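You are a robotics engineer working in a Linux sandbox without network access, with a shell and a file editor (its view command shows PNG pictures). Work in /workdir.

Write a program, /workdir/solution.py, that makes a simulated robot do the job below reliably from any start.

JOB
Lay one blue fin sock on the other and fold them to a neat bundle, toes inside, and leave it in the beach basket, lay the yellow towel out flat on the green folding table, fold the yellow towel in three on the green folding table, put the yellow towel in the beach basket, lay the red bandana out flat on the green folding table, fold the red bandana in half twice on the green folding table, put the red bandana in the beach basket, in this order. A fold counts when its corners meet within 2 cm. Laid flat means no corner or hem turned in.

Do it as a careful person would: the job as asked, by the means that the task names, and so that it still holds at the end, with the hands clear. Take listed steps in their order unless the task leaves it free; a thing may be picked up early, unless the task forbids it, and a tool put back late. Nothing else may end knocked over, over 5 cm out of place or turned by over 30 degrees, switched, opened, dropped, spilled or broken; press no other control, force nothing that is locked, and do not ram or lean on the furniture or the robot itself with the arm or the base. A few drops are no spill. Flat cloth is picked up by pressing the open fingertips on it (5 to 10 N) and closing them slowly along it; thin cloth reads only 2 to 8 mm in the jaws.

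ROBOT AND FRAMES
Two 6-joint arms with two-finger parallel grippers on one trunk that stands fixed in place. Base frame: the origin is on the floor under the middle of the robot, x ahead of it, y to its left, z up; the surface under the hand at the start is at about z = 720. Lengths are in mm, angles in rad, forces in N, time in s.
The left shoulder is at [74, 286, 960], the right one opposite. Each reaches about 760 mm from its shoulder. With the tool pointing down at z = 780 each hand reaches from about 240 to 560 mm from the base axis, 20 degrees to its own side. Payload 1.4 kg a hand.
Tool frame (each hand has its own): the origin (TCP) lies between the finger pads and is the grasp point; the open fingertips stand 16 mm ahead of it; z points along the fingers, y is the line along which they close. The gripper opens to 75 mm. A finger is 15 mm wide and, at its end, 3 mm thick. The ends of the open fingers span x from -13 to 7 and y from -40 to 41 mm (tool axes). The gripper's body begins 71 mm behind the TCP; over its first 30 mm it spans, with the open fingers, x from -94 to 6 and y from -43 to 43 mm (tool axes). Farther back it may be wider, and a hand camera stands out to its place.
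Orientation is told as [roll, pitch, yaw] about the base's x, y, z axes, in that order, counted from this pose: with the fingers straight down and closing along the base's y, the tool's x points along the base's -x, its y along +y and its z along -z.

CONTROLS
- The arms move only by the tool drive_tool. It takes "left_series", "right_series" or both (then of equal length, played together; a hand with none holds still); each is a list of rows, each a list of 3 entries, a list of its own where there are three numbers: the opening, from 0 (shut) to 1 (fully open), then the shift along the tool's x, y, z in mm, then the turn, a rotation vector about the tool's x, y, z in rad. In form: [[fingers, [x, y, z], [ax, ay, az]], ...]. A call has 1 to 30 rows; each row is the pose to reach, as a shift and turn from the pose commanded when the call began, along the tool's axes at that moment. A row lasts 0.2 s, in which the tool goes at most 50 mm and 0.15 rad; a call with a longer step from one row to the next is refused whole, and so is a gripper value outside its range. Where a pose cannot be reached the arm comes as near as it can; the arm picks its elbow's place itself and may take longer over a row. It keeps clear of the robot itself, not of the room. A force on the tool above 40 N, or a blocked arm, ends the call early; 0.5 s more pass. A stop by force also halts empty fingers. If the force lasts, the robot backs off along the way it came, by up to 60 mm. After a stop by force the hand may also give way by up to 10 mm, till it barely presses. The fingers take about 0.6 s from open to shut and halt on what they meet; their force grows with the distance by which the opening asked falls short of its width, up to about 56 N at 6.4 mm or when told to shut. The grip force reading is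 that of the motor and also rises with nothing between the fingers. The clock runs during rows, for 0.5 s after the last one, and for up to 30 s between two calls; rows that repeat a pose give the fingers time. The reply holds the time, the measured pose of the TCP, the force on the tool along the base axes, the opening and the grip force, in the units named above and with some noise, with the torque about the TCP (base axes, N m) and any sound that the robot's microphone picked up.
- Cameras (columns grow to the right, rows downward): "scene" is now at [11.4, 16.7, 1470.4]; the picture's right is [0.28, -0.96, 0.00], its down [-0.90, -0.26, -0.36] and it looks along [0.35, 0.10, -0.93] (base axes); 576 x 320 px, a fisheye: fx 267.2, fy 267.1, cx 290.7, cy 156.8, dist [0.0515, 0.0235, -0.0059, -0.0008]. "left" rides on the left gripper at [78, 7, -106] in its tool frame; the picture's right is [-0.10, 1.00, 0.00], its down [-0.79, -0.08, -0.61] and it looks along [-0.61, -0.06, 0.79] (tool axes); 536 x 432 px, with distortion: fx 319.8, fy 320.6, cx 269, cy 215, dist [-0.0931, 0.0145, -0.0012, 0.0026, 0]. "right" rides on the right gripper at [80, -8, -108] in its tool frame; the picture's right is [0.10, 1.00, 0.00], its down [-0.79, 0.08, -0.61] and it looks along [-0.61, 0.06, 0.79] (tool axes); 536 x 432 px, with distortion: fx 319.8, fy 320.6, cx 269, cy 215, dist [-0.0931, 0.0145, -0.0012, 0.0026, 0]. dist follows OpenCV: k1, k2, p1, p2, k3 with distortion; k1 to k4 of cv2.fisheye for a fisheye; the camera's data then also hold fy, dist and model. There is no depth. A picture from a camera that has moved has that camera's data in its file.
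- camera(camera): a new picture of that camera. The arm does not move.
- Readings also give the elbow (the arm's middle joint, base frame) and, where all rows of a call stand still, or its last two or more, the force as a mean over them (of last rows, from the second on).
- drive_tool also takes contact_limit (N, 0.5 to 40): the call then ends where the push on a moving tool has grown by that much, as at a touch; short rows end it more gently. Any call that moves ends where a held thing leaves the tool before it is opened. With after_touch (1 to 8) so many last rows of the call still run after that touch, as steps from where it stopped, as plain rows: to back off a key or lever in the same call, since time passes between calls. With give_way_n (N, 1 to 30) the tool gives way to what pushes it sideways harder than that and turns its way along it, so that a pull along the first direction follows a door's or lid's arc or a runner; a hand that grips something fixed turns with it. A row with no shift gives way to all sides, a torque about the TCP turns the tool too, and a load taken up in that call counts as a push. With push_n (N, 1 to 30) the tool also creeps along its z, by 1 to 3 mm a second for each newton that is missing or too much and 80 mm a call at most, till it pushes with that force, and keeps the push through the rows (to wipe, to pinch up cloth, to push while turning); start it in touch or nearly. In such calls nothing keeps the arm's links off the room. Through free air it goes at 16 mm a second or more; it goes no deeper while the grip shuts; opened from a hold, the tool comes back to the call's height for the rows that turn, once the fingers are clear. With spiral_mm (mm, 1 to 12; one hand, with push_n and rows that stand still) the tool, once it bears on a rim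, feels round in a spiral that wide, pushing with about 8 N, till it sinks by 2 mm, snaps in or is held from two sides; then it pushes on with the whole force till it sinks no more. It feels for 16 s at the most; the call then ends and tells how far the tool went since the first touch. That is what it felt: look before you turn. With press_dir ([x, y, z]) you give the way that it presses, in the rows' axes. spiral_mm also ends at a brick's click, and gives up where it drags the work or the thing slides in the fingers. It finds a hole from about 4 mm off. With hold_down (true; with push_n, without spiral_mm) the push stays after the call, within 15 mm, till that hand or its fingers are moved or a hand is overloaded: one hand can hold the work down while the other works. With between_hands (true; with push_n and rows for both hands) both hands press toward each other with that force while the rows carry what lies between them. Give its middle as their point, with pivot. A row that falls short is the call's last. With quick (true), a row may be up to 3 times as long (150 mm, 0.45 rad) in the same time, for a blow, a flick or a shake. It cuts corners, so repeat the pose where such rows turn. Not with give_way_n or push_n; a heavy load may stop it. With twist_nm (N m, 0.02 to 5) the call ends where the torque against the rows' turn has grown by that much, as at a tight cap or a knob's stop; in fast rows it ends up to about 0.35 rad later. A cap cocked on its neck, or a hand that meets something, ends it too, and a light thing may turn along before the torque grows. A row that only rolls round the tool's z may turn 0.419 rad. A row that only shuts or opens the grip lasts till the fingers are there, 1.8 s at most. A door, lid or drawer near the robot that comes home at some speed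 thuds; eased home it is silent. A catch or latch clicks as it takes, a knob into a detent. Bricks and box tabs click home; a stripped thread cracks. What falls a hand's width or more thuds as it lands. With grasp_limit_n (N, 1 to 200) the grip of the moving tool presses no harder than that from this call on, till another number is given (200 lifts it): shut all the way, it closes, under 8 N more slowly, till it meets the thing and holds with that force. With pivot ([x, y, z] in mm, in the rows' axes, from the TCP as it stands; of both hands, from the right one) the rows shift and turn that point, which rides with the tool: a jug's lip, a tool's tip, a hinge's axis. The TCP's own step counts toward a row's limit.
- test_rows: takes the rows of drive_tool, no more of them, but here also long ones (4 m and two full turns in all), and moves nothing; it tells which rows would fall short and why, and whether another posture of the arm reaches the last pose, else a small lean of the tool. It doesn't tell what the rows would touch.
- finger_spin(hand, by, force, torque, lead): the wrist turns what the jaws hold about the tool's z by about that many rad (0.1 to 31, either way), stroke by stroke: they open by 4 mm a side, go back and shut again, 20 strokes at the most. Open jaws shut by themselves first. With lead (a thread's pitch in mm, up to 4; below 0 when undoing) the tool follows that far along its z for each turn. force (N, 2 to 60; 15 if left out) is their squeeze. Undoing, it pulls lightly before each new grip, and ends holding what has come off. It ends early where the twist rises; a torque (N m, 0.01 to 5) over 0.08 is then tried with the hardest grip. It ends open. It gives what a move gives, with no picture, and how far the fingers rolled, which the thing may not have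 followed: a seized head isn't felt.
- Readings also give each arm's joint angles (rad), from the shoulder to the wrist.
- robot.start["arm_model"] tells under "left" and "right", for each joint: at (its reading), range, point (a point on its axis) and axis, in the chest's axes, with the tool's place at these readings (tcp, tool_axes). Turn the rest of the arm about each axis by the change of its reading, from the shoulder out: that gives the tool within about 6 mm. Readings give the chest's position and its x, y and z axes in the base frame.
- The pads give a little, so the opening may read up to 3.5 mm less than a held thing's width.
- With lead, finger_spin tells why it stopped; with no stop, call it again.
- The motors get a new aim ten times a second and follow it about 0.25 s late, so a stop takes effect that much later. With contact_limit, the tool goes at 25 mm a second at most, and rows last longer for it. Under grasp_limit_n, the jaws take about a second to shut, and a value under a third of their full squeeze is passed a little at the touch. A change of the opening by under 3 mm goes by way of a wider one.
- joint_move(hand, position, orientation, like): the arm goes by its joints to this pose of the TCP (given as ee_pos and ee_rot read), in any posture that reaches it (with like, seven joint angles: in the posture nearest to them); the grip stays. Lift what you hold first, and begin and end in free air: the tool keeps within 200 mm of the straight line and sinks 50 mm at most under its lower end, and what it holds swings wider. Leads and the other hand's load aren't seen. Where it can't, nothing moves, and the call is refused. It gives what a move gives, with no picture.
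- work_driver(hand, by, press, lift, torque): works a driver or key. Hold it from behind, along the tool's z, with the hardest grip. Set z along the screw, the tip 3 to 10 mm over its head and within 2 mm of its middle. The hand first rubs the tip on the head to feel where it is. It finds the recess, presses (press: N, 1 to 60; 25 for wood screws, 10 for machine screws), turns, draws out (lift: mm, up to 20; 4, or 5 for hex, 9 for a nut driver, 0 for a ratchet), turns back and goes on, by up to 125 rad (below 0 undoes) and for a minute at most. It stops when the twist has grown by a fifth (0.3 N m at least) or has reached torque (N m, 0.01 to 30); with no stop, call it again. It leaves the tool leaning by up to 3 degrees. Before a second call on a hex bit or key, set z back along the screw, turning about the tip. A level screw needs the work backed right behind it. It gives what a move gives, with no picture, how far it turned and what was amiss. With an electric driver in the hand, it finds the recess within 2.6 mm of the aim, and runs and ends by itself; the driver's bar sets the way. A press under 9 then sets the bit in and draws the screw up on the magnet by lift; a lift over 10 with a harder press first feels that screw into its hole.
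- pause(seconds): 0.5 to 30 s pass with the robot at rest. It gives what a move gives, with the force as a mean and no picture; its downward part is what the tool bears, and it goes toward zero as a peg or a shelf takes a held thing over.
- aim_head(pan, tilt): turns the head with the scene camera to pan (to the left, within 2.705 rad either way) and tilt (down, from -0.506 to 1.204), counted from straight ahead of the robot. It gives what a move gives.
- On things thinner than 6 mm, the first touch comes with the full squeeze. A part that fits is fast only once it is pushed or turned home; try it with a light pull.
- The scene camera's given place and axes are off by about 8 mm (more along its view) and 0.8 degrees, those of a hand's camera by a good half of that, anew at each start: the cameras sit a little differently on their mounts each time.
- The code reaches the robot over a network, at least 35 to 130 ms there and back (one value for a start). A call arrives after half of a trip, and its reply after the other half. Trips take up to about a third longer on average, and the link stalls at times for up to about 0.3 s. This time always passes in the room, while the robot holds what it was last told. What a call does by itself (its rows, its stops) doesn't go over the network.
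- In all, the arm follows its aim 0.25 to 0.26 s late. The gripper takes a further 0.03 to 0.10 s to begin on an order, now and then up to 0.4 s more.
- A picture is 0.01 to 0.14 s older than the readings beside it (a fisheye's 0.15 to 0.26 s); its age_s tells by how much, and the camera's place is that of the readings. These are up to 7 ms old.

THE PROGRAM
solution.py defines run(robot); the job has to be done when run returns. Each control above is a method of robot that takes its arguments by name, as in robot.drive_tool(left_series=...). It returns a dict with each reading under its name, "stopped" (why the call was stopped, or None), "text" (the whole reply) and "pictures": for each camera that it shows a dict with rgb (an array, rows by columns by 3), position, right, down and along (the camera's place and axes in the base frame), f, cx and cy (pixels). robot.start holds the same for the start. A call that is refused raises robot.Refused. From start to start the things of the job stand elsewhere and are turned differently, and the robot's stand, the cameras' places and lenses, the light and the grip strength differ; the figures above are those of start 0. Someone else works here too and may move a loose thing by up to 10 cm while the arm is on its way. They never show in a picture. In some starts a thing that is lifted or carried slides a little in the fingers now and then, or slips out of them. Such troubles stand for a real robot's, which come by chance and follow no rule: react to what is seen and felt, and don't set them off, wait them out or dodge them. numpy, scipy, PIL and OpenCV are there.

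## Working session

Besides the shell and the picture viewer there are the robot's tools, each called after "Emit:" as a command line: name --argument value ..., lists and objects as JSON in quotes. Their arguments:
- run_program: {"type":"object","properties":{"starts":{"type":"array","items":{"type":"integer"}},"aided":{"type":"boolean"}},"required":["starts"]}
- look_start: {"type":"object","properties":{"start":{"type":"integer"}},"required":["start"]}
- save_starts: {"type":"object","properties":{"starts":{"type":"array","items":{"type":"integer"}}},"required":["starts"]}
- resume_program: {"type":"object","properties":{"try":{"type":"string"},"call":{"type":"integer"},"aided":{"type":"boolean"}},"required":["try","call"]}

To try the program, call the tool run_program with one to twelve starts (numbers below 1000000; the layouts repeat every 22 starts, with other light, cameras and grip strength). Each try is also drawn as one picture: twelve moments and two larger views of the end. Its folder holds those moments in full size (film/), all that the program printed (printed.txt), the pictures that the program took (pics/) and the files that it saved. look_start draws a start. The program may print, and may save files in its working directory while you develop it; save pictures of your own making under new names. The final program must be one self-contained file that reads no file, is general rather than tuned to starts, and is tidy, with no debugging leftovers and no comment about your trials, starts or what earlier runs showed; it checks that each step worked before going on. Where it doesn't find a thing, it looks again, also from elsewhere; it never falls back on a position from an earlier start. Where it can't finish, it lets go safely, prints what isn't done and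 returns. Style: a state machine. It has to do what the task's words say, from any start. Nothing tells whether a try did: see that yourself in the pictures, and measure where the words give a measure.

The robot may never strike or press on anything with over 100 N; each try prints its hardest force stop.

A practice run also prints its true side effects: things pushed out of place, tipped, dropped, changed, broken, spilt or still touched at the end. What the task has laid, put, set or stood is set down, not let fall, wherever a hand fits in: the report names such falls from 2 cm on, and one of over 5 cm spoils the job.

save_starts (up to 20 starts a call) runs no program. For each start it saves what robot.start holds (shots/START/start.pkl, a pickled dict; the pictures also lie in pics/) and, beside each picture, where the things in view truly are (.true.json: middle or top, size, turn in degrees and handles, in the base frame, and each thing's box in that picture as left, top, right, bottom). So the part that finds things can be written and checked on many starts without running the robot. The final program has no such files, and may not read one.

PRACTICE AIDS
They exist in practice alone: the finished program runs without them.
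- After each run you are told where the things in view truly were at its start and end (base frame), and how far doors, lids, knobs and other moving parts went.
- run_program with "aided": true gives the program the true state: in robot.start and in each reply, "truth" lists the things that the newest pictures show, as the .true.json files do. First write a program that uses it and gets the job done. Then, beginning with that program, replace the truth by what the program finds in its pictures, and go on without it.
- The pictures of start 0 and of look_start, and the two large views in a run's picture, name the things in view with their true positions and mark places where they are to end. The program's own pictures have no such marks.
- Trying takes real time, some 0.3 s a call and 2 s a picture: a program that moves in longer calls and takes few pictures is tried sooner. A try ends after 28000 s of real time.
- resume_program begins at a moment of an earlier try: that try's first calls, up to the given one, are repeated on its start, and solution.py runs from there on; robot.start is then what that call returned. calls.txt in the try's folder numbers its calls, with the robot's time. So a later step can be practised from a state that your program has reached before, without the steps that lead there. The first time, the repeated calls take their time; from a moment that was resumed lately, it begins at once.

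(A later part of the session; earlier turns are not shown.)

View /workdir/tmp/a.png

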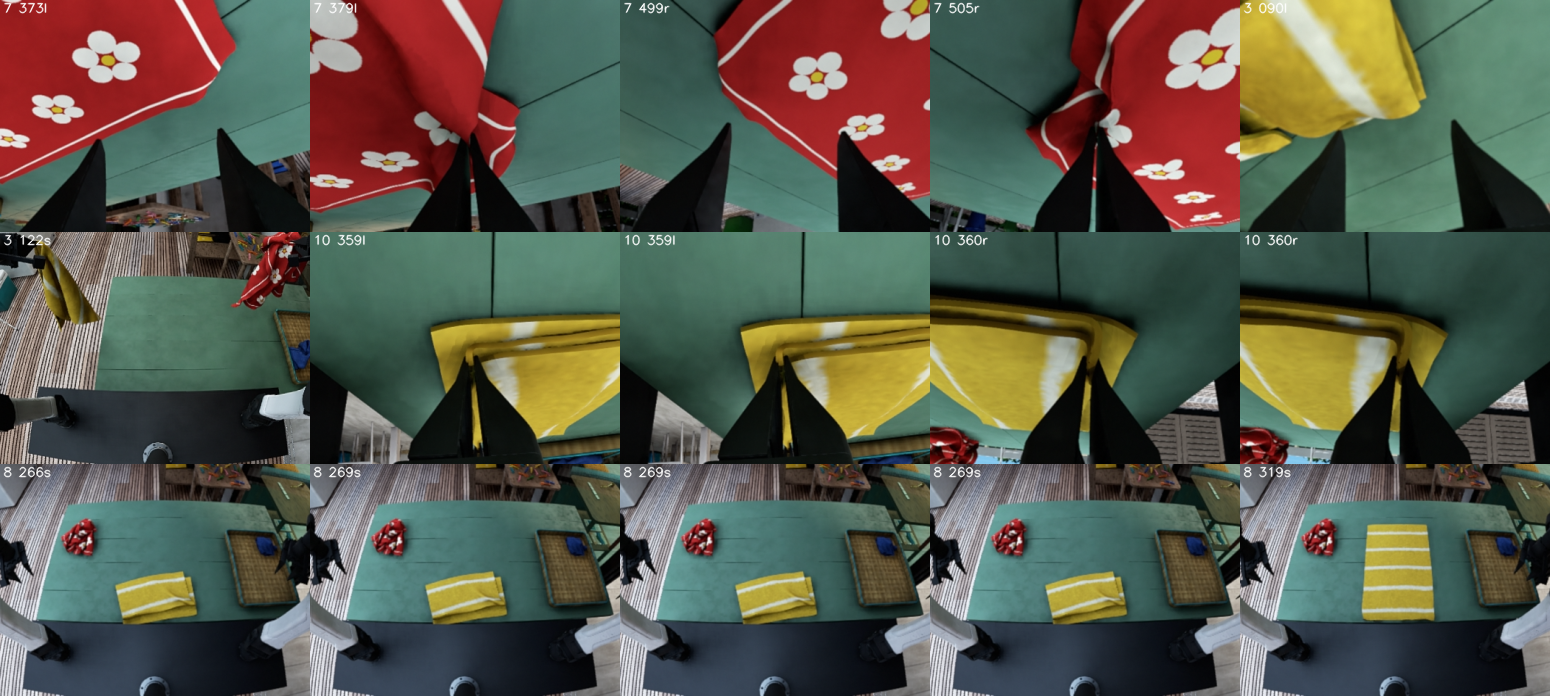

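```bash
cd /workdir && wc -l src/*.py && cat src/a_geometry.py src/c_rig.py
```

```text
   250 src/a_geometry.py
   251 src/b_vision.py
   235 src/c_rig.py
    98 src/d_calib.py
   239 src/e_plan.py
   354 src/f_bench.py
   155 src/g_cloth.py
    65 src/h_socks.py
   461 src/i_spread.py
   145 src/j_socks.py
   226 src/k_fold.py
    65 src/l_job.py
  2544 total
import copy
import functools
import itertools
import math

import cv2
import numpy as np
from scipy import ndimage
from scipy.spatial import cKDTree
from scipy.spatial.transform import Rotation
from debug import note, show, nearest, lowest, V, shots, true_state, true_local, own  # dbg

TABLE_Z = 720.0
SHOULDER_Z = 960.0
JAW = 75.0
HANDS = ("left", "right")
SIDE = {"left": 1.0, "right": -1.0}
OTHER = {"left": "right", "right": "left"}
ARM_BASE = {hand: np.array([60.0, 300.0 * SIDE[hand]]) for hand in HANDS}
UPPER_ARM, FOREARM, WRIST_LINK, ELBOW_CRANK = 264.0, 252.3, 74.0, 0.2403
WRIST_TO_TCP = np.array([44.1, 0.0, 166.4])
TCP_TO_TIP = np.array([4.0, 0.0, 16.0])
FINGERS_DOWN = np.diag([-1.0, 1.0, -1.0])
UP = np.array([0.0, 0.0, 1.0])
PLATE_FRONT = 152.0
MAX_TWIST = 1.85
JOINT_STIFFNESS = np.array([68e3, 68e3, 68e3, 16e3, 16e3, 16e3])

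# A pose is an array: the fingertips' place, the tool's yaw, tilt and roll, and the jaws' gap.
X, Y, Z, YAW, TILT, ROLL, GAP = range(7)


# What a state tells: its step is seen to be done, it has acted and must look again, or an earlier step has come undone.
DONE, AGAIN, UNDONE = range(3)


class Setback(Exception):
    """A step did not work out; the state machine looks again and carries on from what it sees."""


# ---------------------------------------------------------------- geometry

def unit(v):
    v = np.asarray(v, float)
    return v / np.maximum(np.linalg.norm(v, axis=-1, keepdims=True), 1e-9)


def dist(a, b):
    return np.linalg.norm(np.asarray(a, float) - np.asarray(b, float), axis=-1)


def heading(v):
    return math.atan2(v[1], v[0])


def direction(angle):
    return np.array([math.cos(angle), math.sin(angle)])


def perp(v):
    v = np.asarray(v, float)
    return np.stack([-v[..., 1], v[..., 0]], -1)


def turned(v, angle):
    return np.asarray(v, float) * math.cos(angle) + perp(v) * math.sin(angle)


def wrap(angle, period=2 * math.pi):
    return (angle + period / 2) % period - period / 2


def off_line(points, start, end):
    """How far points lie from the stretch between start and end."""
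    share = np.clip((points - start) @ (end - start) / dist(start, end)**2, 0, 1)
    return dist(points, start + share[..., None] * (end - start))


def spin(rotvec):
    return cv2.Rodrigues(np.asarray(rotvec, float))[0]


# ---------------------------------------------------------------- arm model

def tool_axes(pose):
    """Axes of a tool whose fingers lean by the pose's tilt toward its yaw, and by its roll to the left of that."""
    return spin(pose[YAW] * UP) @ spin([pose[ROLL], -pose[TILT], 0.0]) @ FINGERS_DOWN


def tool_angles(axes):
    """The yaw, tilt and roll that give these axes."""
    lean = unit(axes[:2, 2]) * math.acos(np.clip(-axes[2, 2], -1, 1))
    yaw = heading((spin([*perp(lean), 0.0]) @ axes @ FINGERS_DOWN)[:, 0])
    return (yaw, *turned(lean, -yaw))


def solve_arm(hand, pose):
    """Joint angles (signed as on the right arm) for a pose, and the reach to spare in mm."""
    axes = tool_axes(pose)
    x, y, z = axes.T
    wrist = pose[:3] - axes @ (WRIST_TO_TCP + TCP_TO_TIP)
    q1 = heading(wrist[:2] - ARM_BASE[hand])
    out = np.array([math.cos(q1), math.sin(q1), 0.0])
    pitch = math.atan2(z @ out, z[2]) % (2 * math.pi)
    q5 = math.asin(max(-1.0, min(1.0, z[1] * out[0] - z[0] * out[1])))
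    hinge = out * math.cos(pitch) - UP * math.sin(pitch)
    q6 = math.atan2(-(hinge @ y), hinge @ x)
    r = math.hypot(*(wrist[:2] - ARM_BASE[hand])) - 20.0 - WRIST_LINK * math.sin(pitch)
    h = wrist[2] - SHOULDER_Z - WRIST_LINK * math.cos(pitch)
    span = math.hypot(r, h)
    cosine = (span**2 - UPPER_ARM**2 - FOREARM**2) / (2 * UPPER_ARM * FOREARM)
    bend = math.acos(max(-1.0, min(1.0, cosine)))
    q2 = math.atan2(r, h) - math.atan2(FOREARM * math.sin(bend), UPPER_ARM + FOREARM * math.cos(bend))
    q3 = bend + ELBOW_CRANK
    return np.array([q1, q2, q3, pitch - q2 - q3, q5, q6]), UPPER_ARM + FOREARM - span


def arm_frames(hand, q):
    """The chain shoulder, elbow, wrist pitch joint, wrist, TCP, and the tool's axes."""
    out = np.array([math.cos(q[0]), math.sin(q[0]), 0.0])
    across = np.array([-out[1], out[0], 0.0])

    def link(angle):
        return out * math.sin(angle) + UP * math.cos(angle)

    pitch = q[1] + q[2] + q[3]
    shoulder = np.array([*ARM_BASE[hand], SHOULDER_Z]) + 20.0 * out
    elbow = shoulder + UPPER_ARM * link(q[1])
    knuckle = elbow + FOREARM * link(q[1] + q[2] - ELBOW_CRANK)
    wrist = knuckle + WRIST_LINK * link(pitch)
    hinge = link(pitch + math.pi / 2)
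    z = link(pitch) * math.cos(q[4]) + across * math.sin(q[4])
    side = across * math.cos(q[4]) - link(pitch) * math.sin(q[4])
    x = hinge * math.cos(q[5]) + side * math.sin(q[5])
    y = side * math.cos(q[5]) - hinge * math.sin(q[5])
    axes = np.array([x, y, z]).T
    return np.array([shoulder, elbow, knuckle, wrist, wrist + axes @ WRIST_TO_TCP]), axes


# Balls (x, y, z, radius) in the tool frame that cover the fingers, the gripper and its camera.
TOOL_BALLS = np.array([[-8, 0, -20, 14], [-25, 0, -50, 28], [-82, 36, -88, 32], [-82, -36, -88, 32], [-20, 38, -80, 29],
                       [-20, -38, -80, 29], [-44, 0, -130, 34], [25, 0, -115, 14], [85, 0, -112, 26]], float)
PLATE_MARGINS = np.array([8, 8, 8, 8, 8, 8, 8, 18, 0, 0])


def arm_balls(hand, q):
    """Balls (x, y, z, radius) that cover the arm; those of the tool come first."""
    chain, axes = arm_frames(hand, q)
    tool = np.column_stack([chain[4] + TOOL_BALLS[:, :3] @ axes.T, TOOL_BALLS[:, 3]])
    links = np.vstack([chain[3], np.linspace(chain[2], chain[1], 7), np.linspace(chain[1], chain[0], 7)[1:]])
    return np.vstack([tool, np.column_stack([links, [54, 74] + [66] * 5 + [72] * 7])])


def plate_gap(hand, q):
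    """How far the hand and wrist keep from the plate that carries the arms."""
    balls = arm_balls(hand, q)[1:len(TOOL_BALLS) + 2]
    plate = np.clip(balls[:, :3], [-100, -410, 0], [PLATE_FRONT, 410, 895])
    return (dist(balls[:, :3], plate) - np.minimum(balls[:, 3], 46) - PLATE_MARGINS).min()


def within_reach(hand, pose, spare=12.0):
    """Whether the arm takes this pose clear of its joint stops, its own plate and the table."""
    q, left_over = solve_arm(hand, pose)
    if left_over < spare or not (abs(q[0]) < 2.3 and -1.2 < q[1] < 1.95 and q[2] < 2.92
                                 and abs(q[3]) < 1.42 and abs(q[4]) < 1.3 and abs(q[5]) < 1.95):
        return False
    balls = arm_balls(hand, q)[2:len(TOOL_BALLS)]
    return bool(plate_gap(hand, q) > 13 and (balls[:, 2] - balls[:, 3] > TABLE_Z + 8).all())


def balls_gap(a, b):
    """The least distance between two sets of balls, or between each two of two rows of such sets."""
    a, b = a[..., :, None, :], b[..., None, :, :]
    return (dist(a[..., :3], b[..., :3]) - a[..., 3] - b[..., 3]).min((-1, -2))


def pose_balls(hand, pose):
    return arm_balls(hand, solve_arm(hand, pose)[0])


def arms_gap(poses):
    """The distance between the two arms at these poses."""
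    return balls_gap(*(pose_balls(hand, poses[hand]) for hand in HANDS))


def outward(hand, xy):
    """The heading from the arm's base to a point."""
    return heading(np.asarray(xy[:2], float) - ARM_BASE[hand])


def stance(hand, xy, height, yaw=None, tilt=0.0, gap=0.0, max_tilt=2.1, min_tilt=-0.4, spare=16.0):
    """The pose at this height over the table that leans most nearly by tilt; None if there is none."""
    yaw = outward(hand, xy) if yaw is None else yaw
    leans = tilt + 0.1 * np.array(sorted(range(-12, 22), key=abs))
    for lean in leans[(leans <= max(max_tilt, tilt)) & (leans >= min(min_tilt, tilt))]:
        pose = np.array([xy[0], xy[1], TABLE_Z + height, yaw, lean, 0.0, gap])
        if within_reach(hand, pose, spare):
            return pose
    return None


def leaned(hand, pose, lean):
    """The pose with the fingers leaning further away from the arm's base."""
    pose = np.array(pose, float)
    pose[TILT:GAP] += lean * direction(outward(hand, pose) - pose[YAW])
    return pose


LEANS = 0.08 * np.array(sorted(range(-6, 28), key=abs))


def poise(hand, xy, height, yaw=None, lean=(0.0, 0.0), spare=16.0):
    """A pose for carrying, as near to this yaw and lean (base axes) as the arm allows; None if there is none."""
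    bearing = outward(hand, xy)
    twist = 0.0 if yaw is None else np.clip(yaw - bearing, -MAX_TWIST, MAX_TWIST)
    for yaw in bearing + np.linspace(twist, 0.0, 1 + int(abs(twist) / 0.2)):
        pose = np.array([xy[0], xy[1], TABLE_Z + height, yaw, *turned(lean, -yaw), 0.0])
        for more in LEANS:
            if within_reach(hand, leaned(hand, pose, more), spare):
                return leaned(hand, pose, more)
    return None


def pressing(hand, pose, force):
    """The pose to command so that the soft joints press the fingertips straight down where they stand in this one."""
    def tip_frame(q):
        chain, axes = arm_frames(hand, q)
        return chain[4] + axes @ TCP_TO_TIP, axes

    q = solve_arm(hand, pose)[0]
    levers = np.array([tip_frame(q + 1e-4 * step)[0][2] - tip_frame(q)[0][2] for step in np.eye(6)]) / 1e-4
    tip, axes = tip_frame(q - force * levers / JOINT_STIFFNESS)
    yaw, tilt, roll = tool_angles(axes)
    return np.array([*tip, pose[YAW] + wrap(yaw - pose[YAW]), tilt, roll, pose[GAP]])


def lean_of(pose):
    return turned(pose[TILT:GAP], pose[YAW])


def altered(pose, xy=None, height=None, gap=None, rise=0.0):
    pose = np.array(pose, float)
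    if xy is not None:
        pose[:2] = xy
    if height is not None:
        pose[Z] = TABLE_Z + height
    if gap is not None:
        pose[GAP] = gap
    pose[Z] += rise
    return pose
# ---------------------------------------------------------------- the robot

ROW_TIME = 0.2
HEAD_TILT = 1.1
EMPTY = 0.35


class Slid(Setback):
    """A move was stopped because some cloth left the fingers, though they still hold some."""


def true_frame(hand, joints, errors):
    """The TCP and tool axes of an arm with these errors: six joint offsets (mrad), a base shift (mm)."""
    chain, axes = arm_frames(hand, joints + errors[:6] / 1000)
    return chain[4] + errors[6:], axes


class Arm:
    """What is known of one arm: its command, its readings and its calibration."""

    def __init__(self, hand, reply):
        self.hand = hand
        self.errors = np.zeros(9)
        self.anchored = False
        self.read(reply)
        self.resync()

    def read(self, reply):
        q = np.array(reply[self.hand + "_joint angles"], float)[[0, 1, 3, 4, 5, 6]]
        q[4] = math.pi / 2 - q[4]
        self.joints = q * np.where([1, 0, 0, 0, 1, 1], -SIDE[self.hand], 1.0)
        self.width = float(reply[self.hand + "_width"])
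        self.force = np.array(reply[self.hand + "_force"], float)

    def frame(self):
        """The true TCP and tool axes, as far as they are known."""
        return true_frame(self.hand, self.joints, self.errors)

    def tip(self):
        tcp, axes = self.frame()
        return tcp + axes @ TCP_TO_TIP

    def holds(self):
        return self.pose[GAP] < 1 and self.width > EMPTY

    def resync(self, gap=None):
        """Takes the measured pose for the commanded one."""
        chain, axes = arm_frames(self.hand, self.joints)
        self.sent = chain[4], axes
        self.pose = np.array([*self.tip(), *tool_angles(self.frame()[1]), self.width if gap is None else gap])
        self.pose[YAW] = self.joints[0] + wrap(self.pose[YAW] - self.joints[0])

    def joints_for(self, pose):
        return solve_arm(self.hand, pose - np.r_[self.errors[6:], np.zeros(4)])[0] - self.errors[:6] / 1000

    def command_for(self, pose):
        """The TCP and tool axes to command so that the hand truly takes this pose."""
        chain, axes = arm_frames(self.hand, self.joints_for(pose))
        return chain[4], axes

    def leaned_into_reach(self, pose):
        """The pose, turned and tilted as little as is needed to keep the arm off its limits."""
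        pose, twist = altered(pose), self.joints_for(pose)[5]
        pose[YAW] += twist - np.clip(twist, -2.0, 2.0)
        for change in sorted(np.arange(-0.6, 1.2, 0.02), key=abs):
            trial = leaned(self.hand, pose, change)
            q = self.joints_for(trial)
            if q[2] > ELBOW_CRANK + 0.3 and abs(q[3]) < 1.5 and plate_gap(self.hand, q) > 8:
                return trial
        raise Setback(f"the {self.hand} arm cannot reach {np.round(pose[:3])}")

    def row_for(self, pose):
        (origin, start), (tcp, axes) = self.sent, self.command_for(pose)
        return [float(np.clip(pose[GAP], 0.0, JAW) / JAW), (start.T @ (tcp - origin)).tolist(),
                Rotation.from_matrix(start.T @ axes).as_rotvec().tolist()]


def hand_view(view, hand, joints, errors, mount):
    """A hand camera's view, put where an arm with these errors really holds it."""
    (read, read_axes), (true, true_axes) = arm_frames(hand, joints), true_frame(hand, joints, errors)
    view = view.remounted(mount)
    turn = true_axes @ read_axes.T
    view.origin, view.axes = true + turn @ (view.origin - read[4]), turn @ view.axes
    return view


class Rig:
    """Moves the arms by poses of the base frame and takes calibrated pictures."""

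    def __init__(self, robot):
        self.robot = robot
        self.arms = {hand: Arm(hand, robot.start) for hand in HANDS}
        self.mounts = {name: np.zeros(6) for name in ("scene",) + HANDS}
        self.table_colours = {name: np.array([90.0, 132.0, 112.0]) for name in self.mounts}
        self.pan = None

    def pose(self, hand):
        return self.arms[hand].pose.copy()

    def read(self, reply):
        for arm in self.arms.values():
            arm.read(reply)
        return reply

    def wait(self, seconds):
        self.read(self.robot.pause(seconds=seconds))

    def move(self, paths, speed=210.0, turn_rate=0.6, quick=False):
        """Takes the hands through their lists of poses together, starting and stopping gently."""
        if any(path is None or any(pose is None for pose in path) for path in paths.values()):
            raise Setback("a part of the way is out of reach")
        paths = {hand: np.atleast_2d(np.array(path, float)) for hand, path in paths.items()}
        legs = max(len(path) for path in paths.values())
        paths = {hand: np.vstack([self.pose(hand), path] + [path[-1]] * (legs - len(path)))
                 for hand, path in paths.items()}
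        steps = np.array([np.diff(path, axis=0) for path in paths.values()])
        spans = np.maximum.reduce([np.linalg.norm(steps[..., :3], axis=-1) / speed,
                                   np.linalg.norm(steps[..., YAW:GAP], axis=-1) / turn_rate,
                                   abs(steps[..., GAP]) / min(speed, 110.0)]).max(0)
        clock = np.r_[0, np.cumsum(np.maximum(spans, 1e-3))]
        count = math.ceil(clock[-1] / ROW_TIME)
        limit = 3.0 if quick else 1.0
        while True:
            pace = np.r_[0.5, np.ones(count - 1), 0.5] if count > 1 else np.ones(1)
            times = clock[-1] * np.cumsum(pace) / pace.sum()
            poses = {hand: [self.arms[hand].leaned_into_reach(np.array([np.interp(t, clock, c) for c in path.T]))
                            for t in times] for hand, path in paths.items()}
            excess = max(max(self.step_sizes(hand, poses[hand])) for hand in poses) / limit
            if excess < 1:
                break
            if count > 150:
                raise Setback("the way is not smooth enough to follow")
            count = math.ceil(count * min(excess, 1.5))
        for part in np.array_split(np.arange(len(times)), math.ceil(len(times) / 30)):
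            try:
                self.play({hand: [poses[hand][i] for i in part] for hand in poses}, quick)
            except Slid:
                lags = sum(dist(np.array(poses[hand])[part, :3], self.pose(hand)[:3]) for hand in poses)
                rest = {hand: poses[hand][part[lags.argmin()]:] for hand in poses}
                return self.move(rest, speed, turn_rate, quick)

    def sweep(self, paths):
        """Takes the hands swiftly through their poses, one to a row wherever a row goes so far."""
        steps = np.max([self.step_sizes(hand, path) for hand, path in paths.items()], axis=0)
        marks = np.concatenate([i + np.linspace(0, 1, math.ceil(step / 2.95) + 1)[1:] for i, step in enumerate(steps)])
        note("sweep", steps, level=2)  # dbg
        self.play({hand: list(np.transpose([np.interp(marks, range(len(path) + 1), column)
                                            for column in np.vstack([self.pose(hand), path]).T]))
                   for hand, path in paths.items()}, quick=True)

    def step_sizes(self, hand, poses):
        """The steps to and between these poses, as shares of what one row may take."""
        arm = self.arms[hand]
        frames = [arm.sent] + [arm.command_for(pose) for pose in poses]
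        return [max(dist(a[0], b[0]) / 49.0, np.linalg.norm(cv2.Rodrigues(a[1].T @ b[1])[0]) / 0.14)
                for a, b in zip(frames, frames[1:])]

    def play(self, poses, quick=False):
        rows = {hand + "_series": [self.arms[hand].row_for(pose) for pose in poses[hand]] for hand in poses}
        try:
            reply = self.read(self.robot.drive_tool(**rows, **({"quick": True} if quick else {})))
        except self.robot.Refused as refusal:
            raise Setback(f"a move was refused: {refusal}") from None
        trouble = reply["stopped"] or ("out of reach" if "out of reach" in reply["text"] else None)
        for hand, path in poses.items():
            arm = self.arms[hand]
            arm.pose, arm.sent = path[-1], arm.command_for(path[-1])
            if trouble:
                arm.resync(path[-1][GAP])
                arm.anchored = False
            note("   ", hand[0], np.round(path[-1], 2), "off", np.round(arm.tip() - path[-1][:3]), "F", arm.force, "w", arm.width, level=2)  # dbg
        if trouble and "left the tool" in trouble and all(self.arms[hand].holds() for hand in poses):
            raise Slid("the cloth slid in the fingers")
        arrived = all(dist(self.arms[hand].tip(), path[-1][:3]) < 28 for hand, path in poses.items())
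        if trouble and not (arrived and ("blocked" in trouble or "out of reach" in trouble)):
            raise Setback(f"a move fell short: {trouble}")

    def anchor(self, hand):
        """Commands the present pose outright, since rows only ever count from the last command."""
        arm = self.arms[hand]
        if not arm.anchored:
            tcp, axes = arm.sent
            angles = Rotation.from_matrix(axes @ FINGERS_DOWN).as_euler("xyz")
            try:
                self.read(self.robot.joint_move(hand=hand, position=tcp.tolist(), orientation=angles.tolist()))
                arm.anchored = True
            except self.robot.Refused:
                arm.resync(arm.pose[GAP])
            note("anchor", hand, arm.anchored, arm.tip() - arm.pose[:3])  # dbg

    def snapshot(self, camera):
        """A picture with the camera's place as the robot tells it."""
        view = View(self.robot.camera(camera=camera)["pictures"][camera])
        self.table_colours[camera] = view.balance(self.table_colours[camera])
        return view

    def look_from_head(self, pan=0.0):
        if pan != self.pan:
            self.read(self.robot.aim_head(pan=pan, tilt=HEAD_TILT))
            self.pan = pan
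        self.wait(0.5)
        view = self.snapshot("scene").remounted(self.mounts["scene"])
        layer = np.zeros(view.hidden.shape, np.uint8)
        for hand, arm in self.arms.items():
            balls = arm_balls(hand, arm.joints + arm.errors[:6] / 1000) + np.r_[arm.errors[6:], 0]
            balls[:2, 3] += arm.width / 2
            for ball, (u, v) in zip(balls, view.pixels(balls[:, :3])):
                radius = 1.15 * view.focal[0] * min(ball[3], 46) / dist(ball[:3], view.origin)
                cv2.circle(layer, (int(u), int(v)), int(radius), 1, -1)
        front = np.linspace([PLATE_FRONT + 4, -412, 895], [PLATE_FRONT + 4, 412, 895], 12)
        plate = view.pixels(np.vstack([front, front[::-1] - [200, 0, 0]]))
        cv2.fillPoly(layer, [plate[plate[:, 0] > -1e3].astype(np.int32)], 1)
        view.hidden = layer > 0
        return view

    def look_from_hand(self, hand):
        arm = self.arms[hand]
        view = hand_view(self.snapshot(hand), hand, arm.joints, arm.errors, self.mounts[hand])
        view.hidden = gripper_mask(view, *arm.frame(), arm.width)
        return view


def gripper_mask(view, tcp, axes, width):
    """The pixels of a hand camera's picture that show its own gripper."""
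    layer = np.zeros(view.hidden.shape, np.uint8)
    finger = np.array([[9, -2, 18], [9, 6, 18], [-14, -2, 16], [-14, 12, 8], [-75, -2, -70],
                       [-75, 42, -70], [-12, 42, -70], [-12, -2, -70]], float)
    solids = [(finger + [0, width / 2, 0]) * [1, side, 1] for side in (-1, 1)]
    solids.append(np.array(list(itertools.product((-96, 6), (-56, 56), (-62, -75))), float))
    for solid in solids:
        corners = view.pixels(tcp + solid @ axes.T)
        cv2.fillConvexPoly(layer, cv2.convexHull(corners[corners[:, 0] > -1e3].astype(np.int32)), 1)
    plain = np.any([coloured(view.image, name) for name in ("green", "blue", "yellow", "red")], axis=0)
    plain = grown(shrunk(plain | (view.image.min(-1) > 0.95), 2), 2)
    return grown((grown(layer, 14) & ~plain) | shrunk(layer, 35), 2)
```

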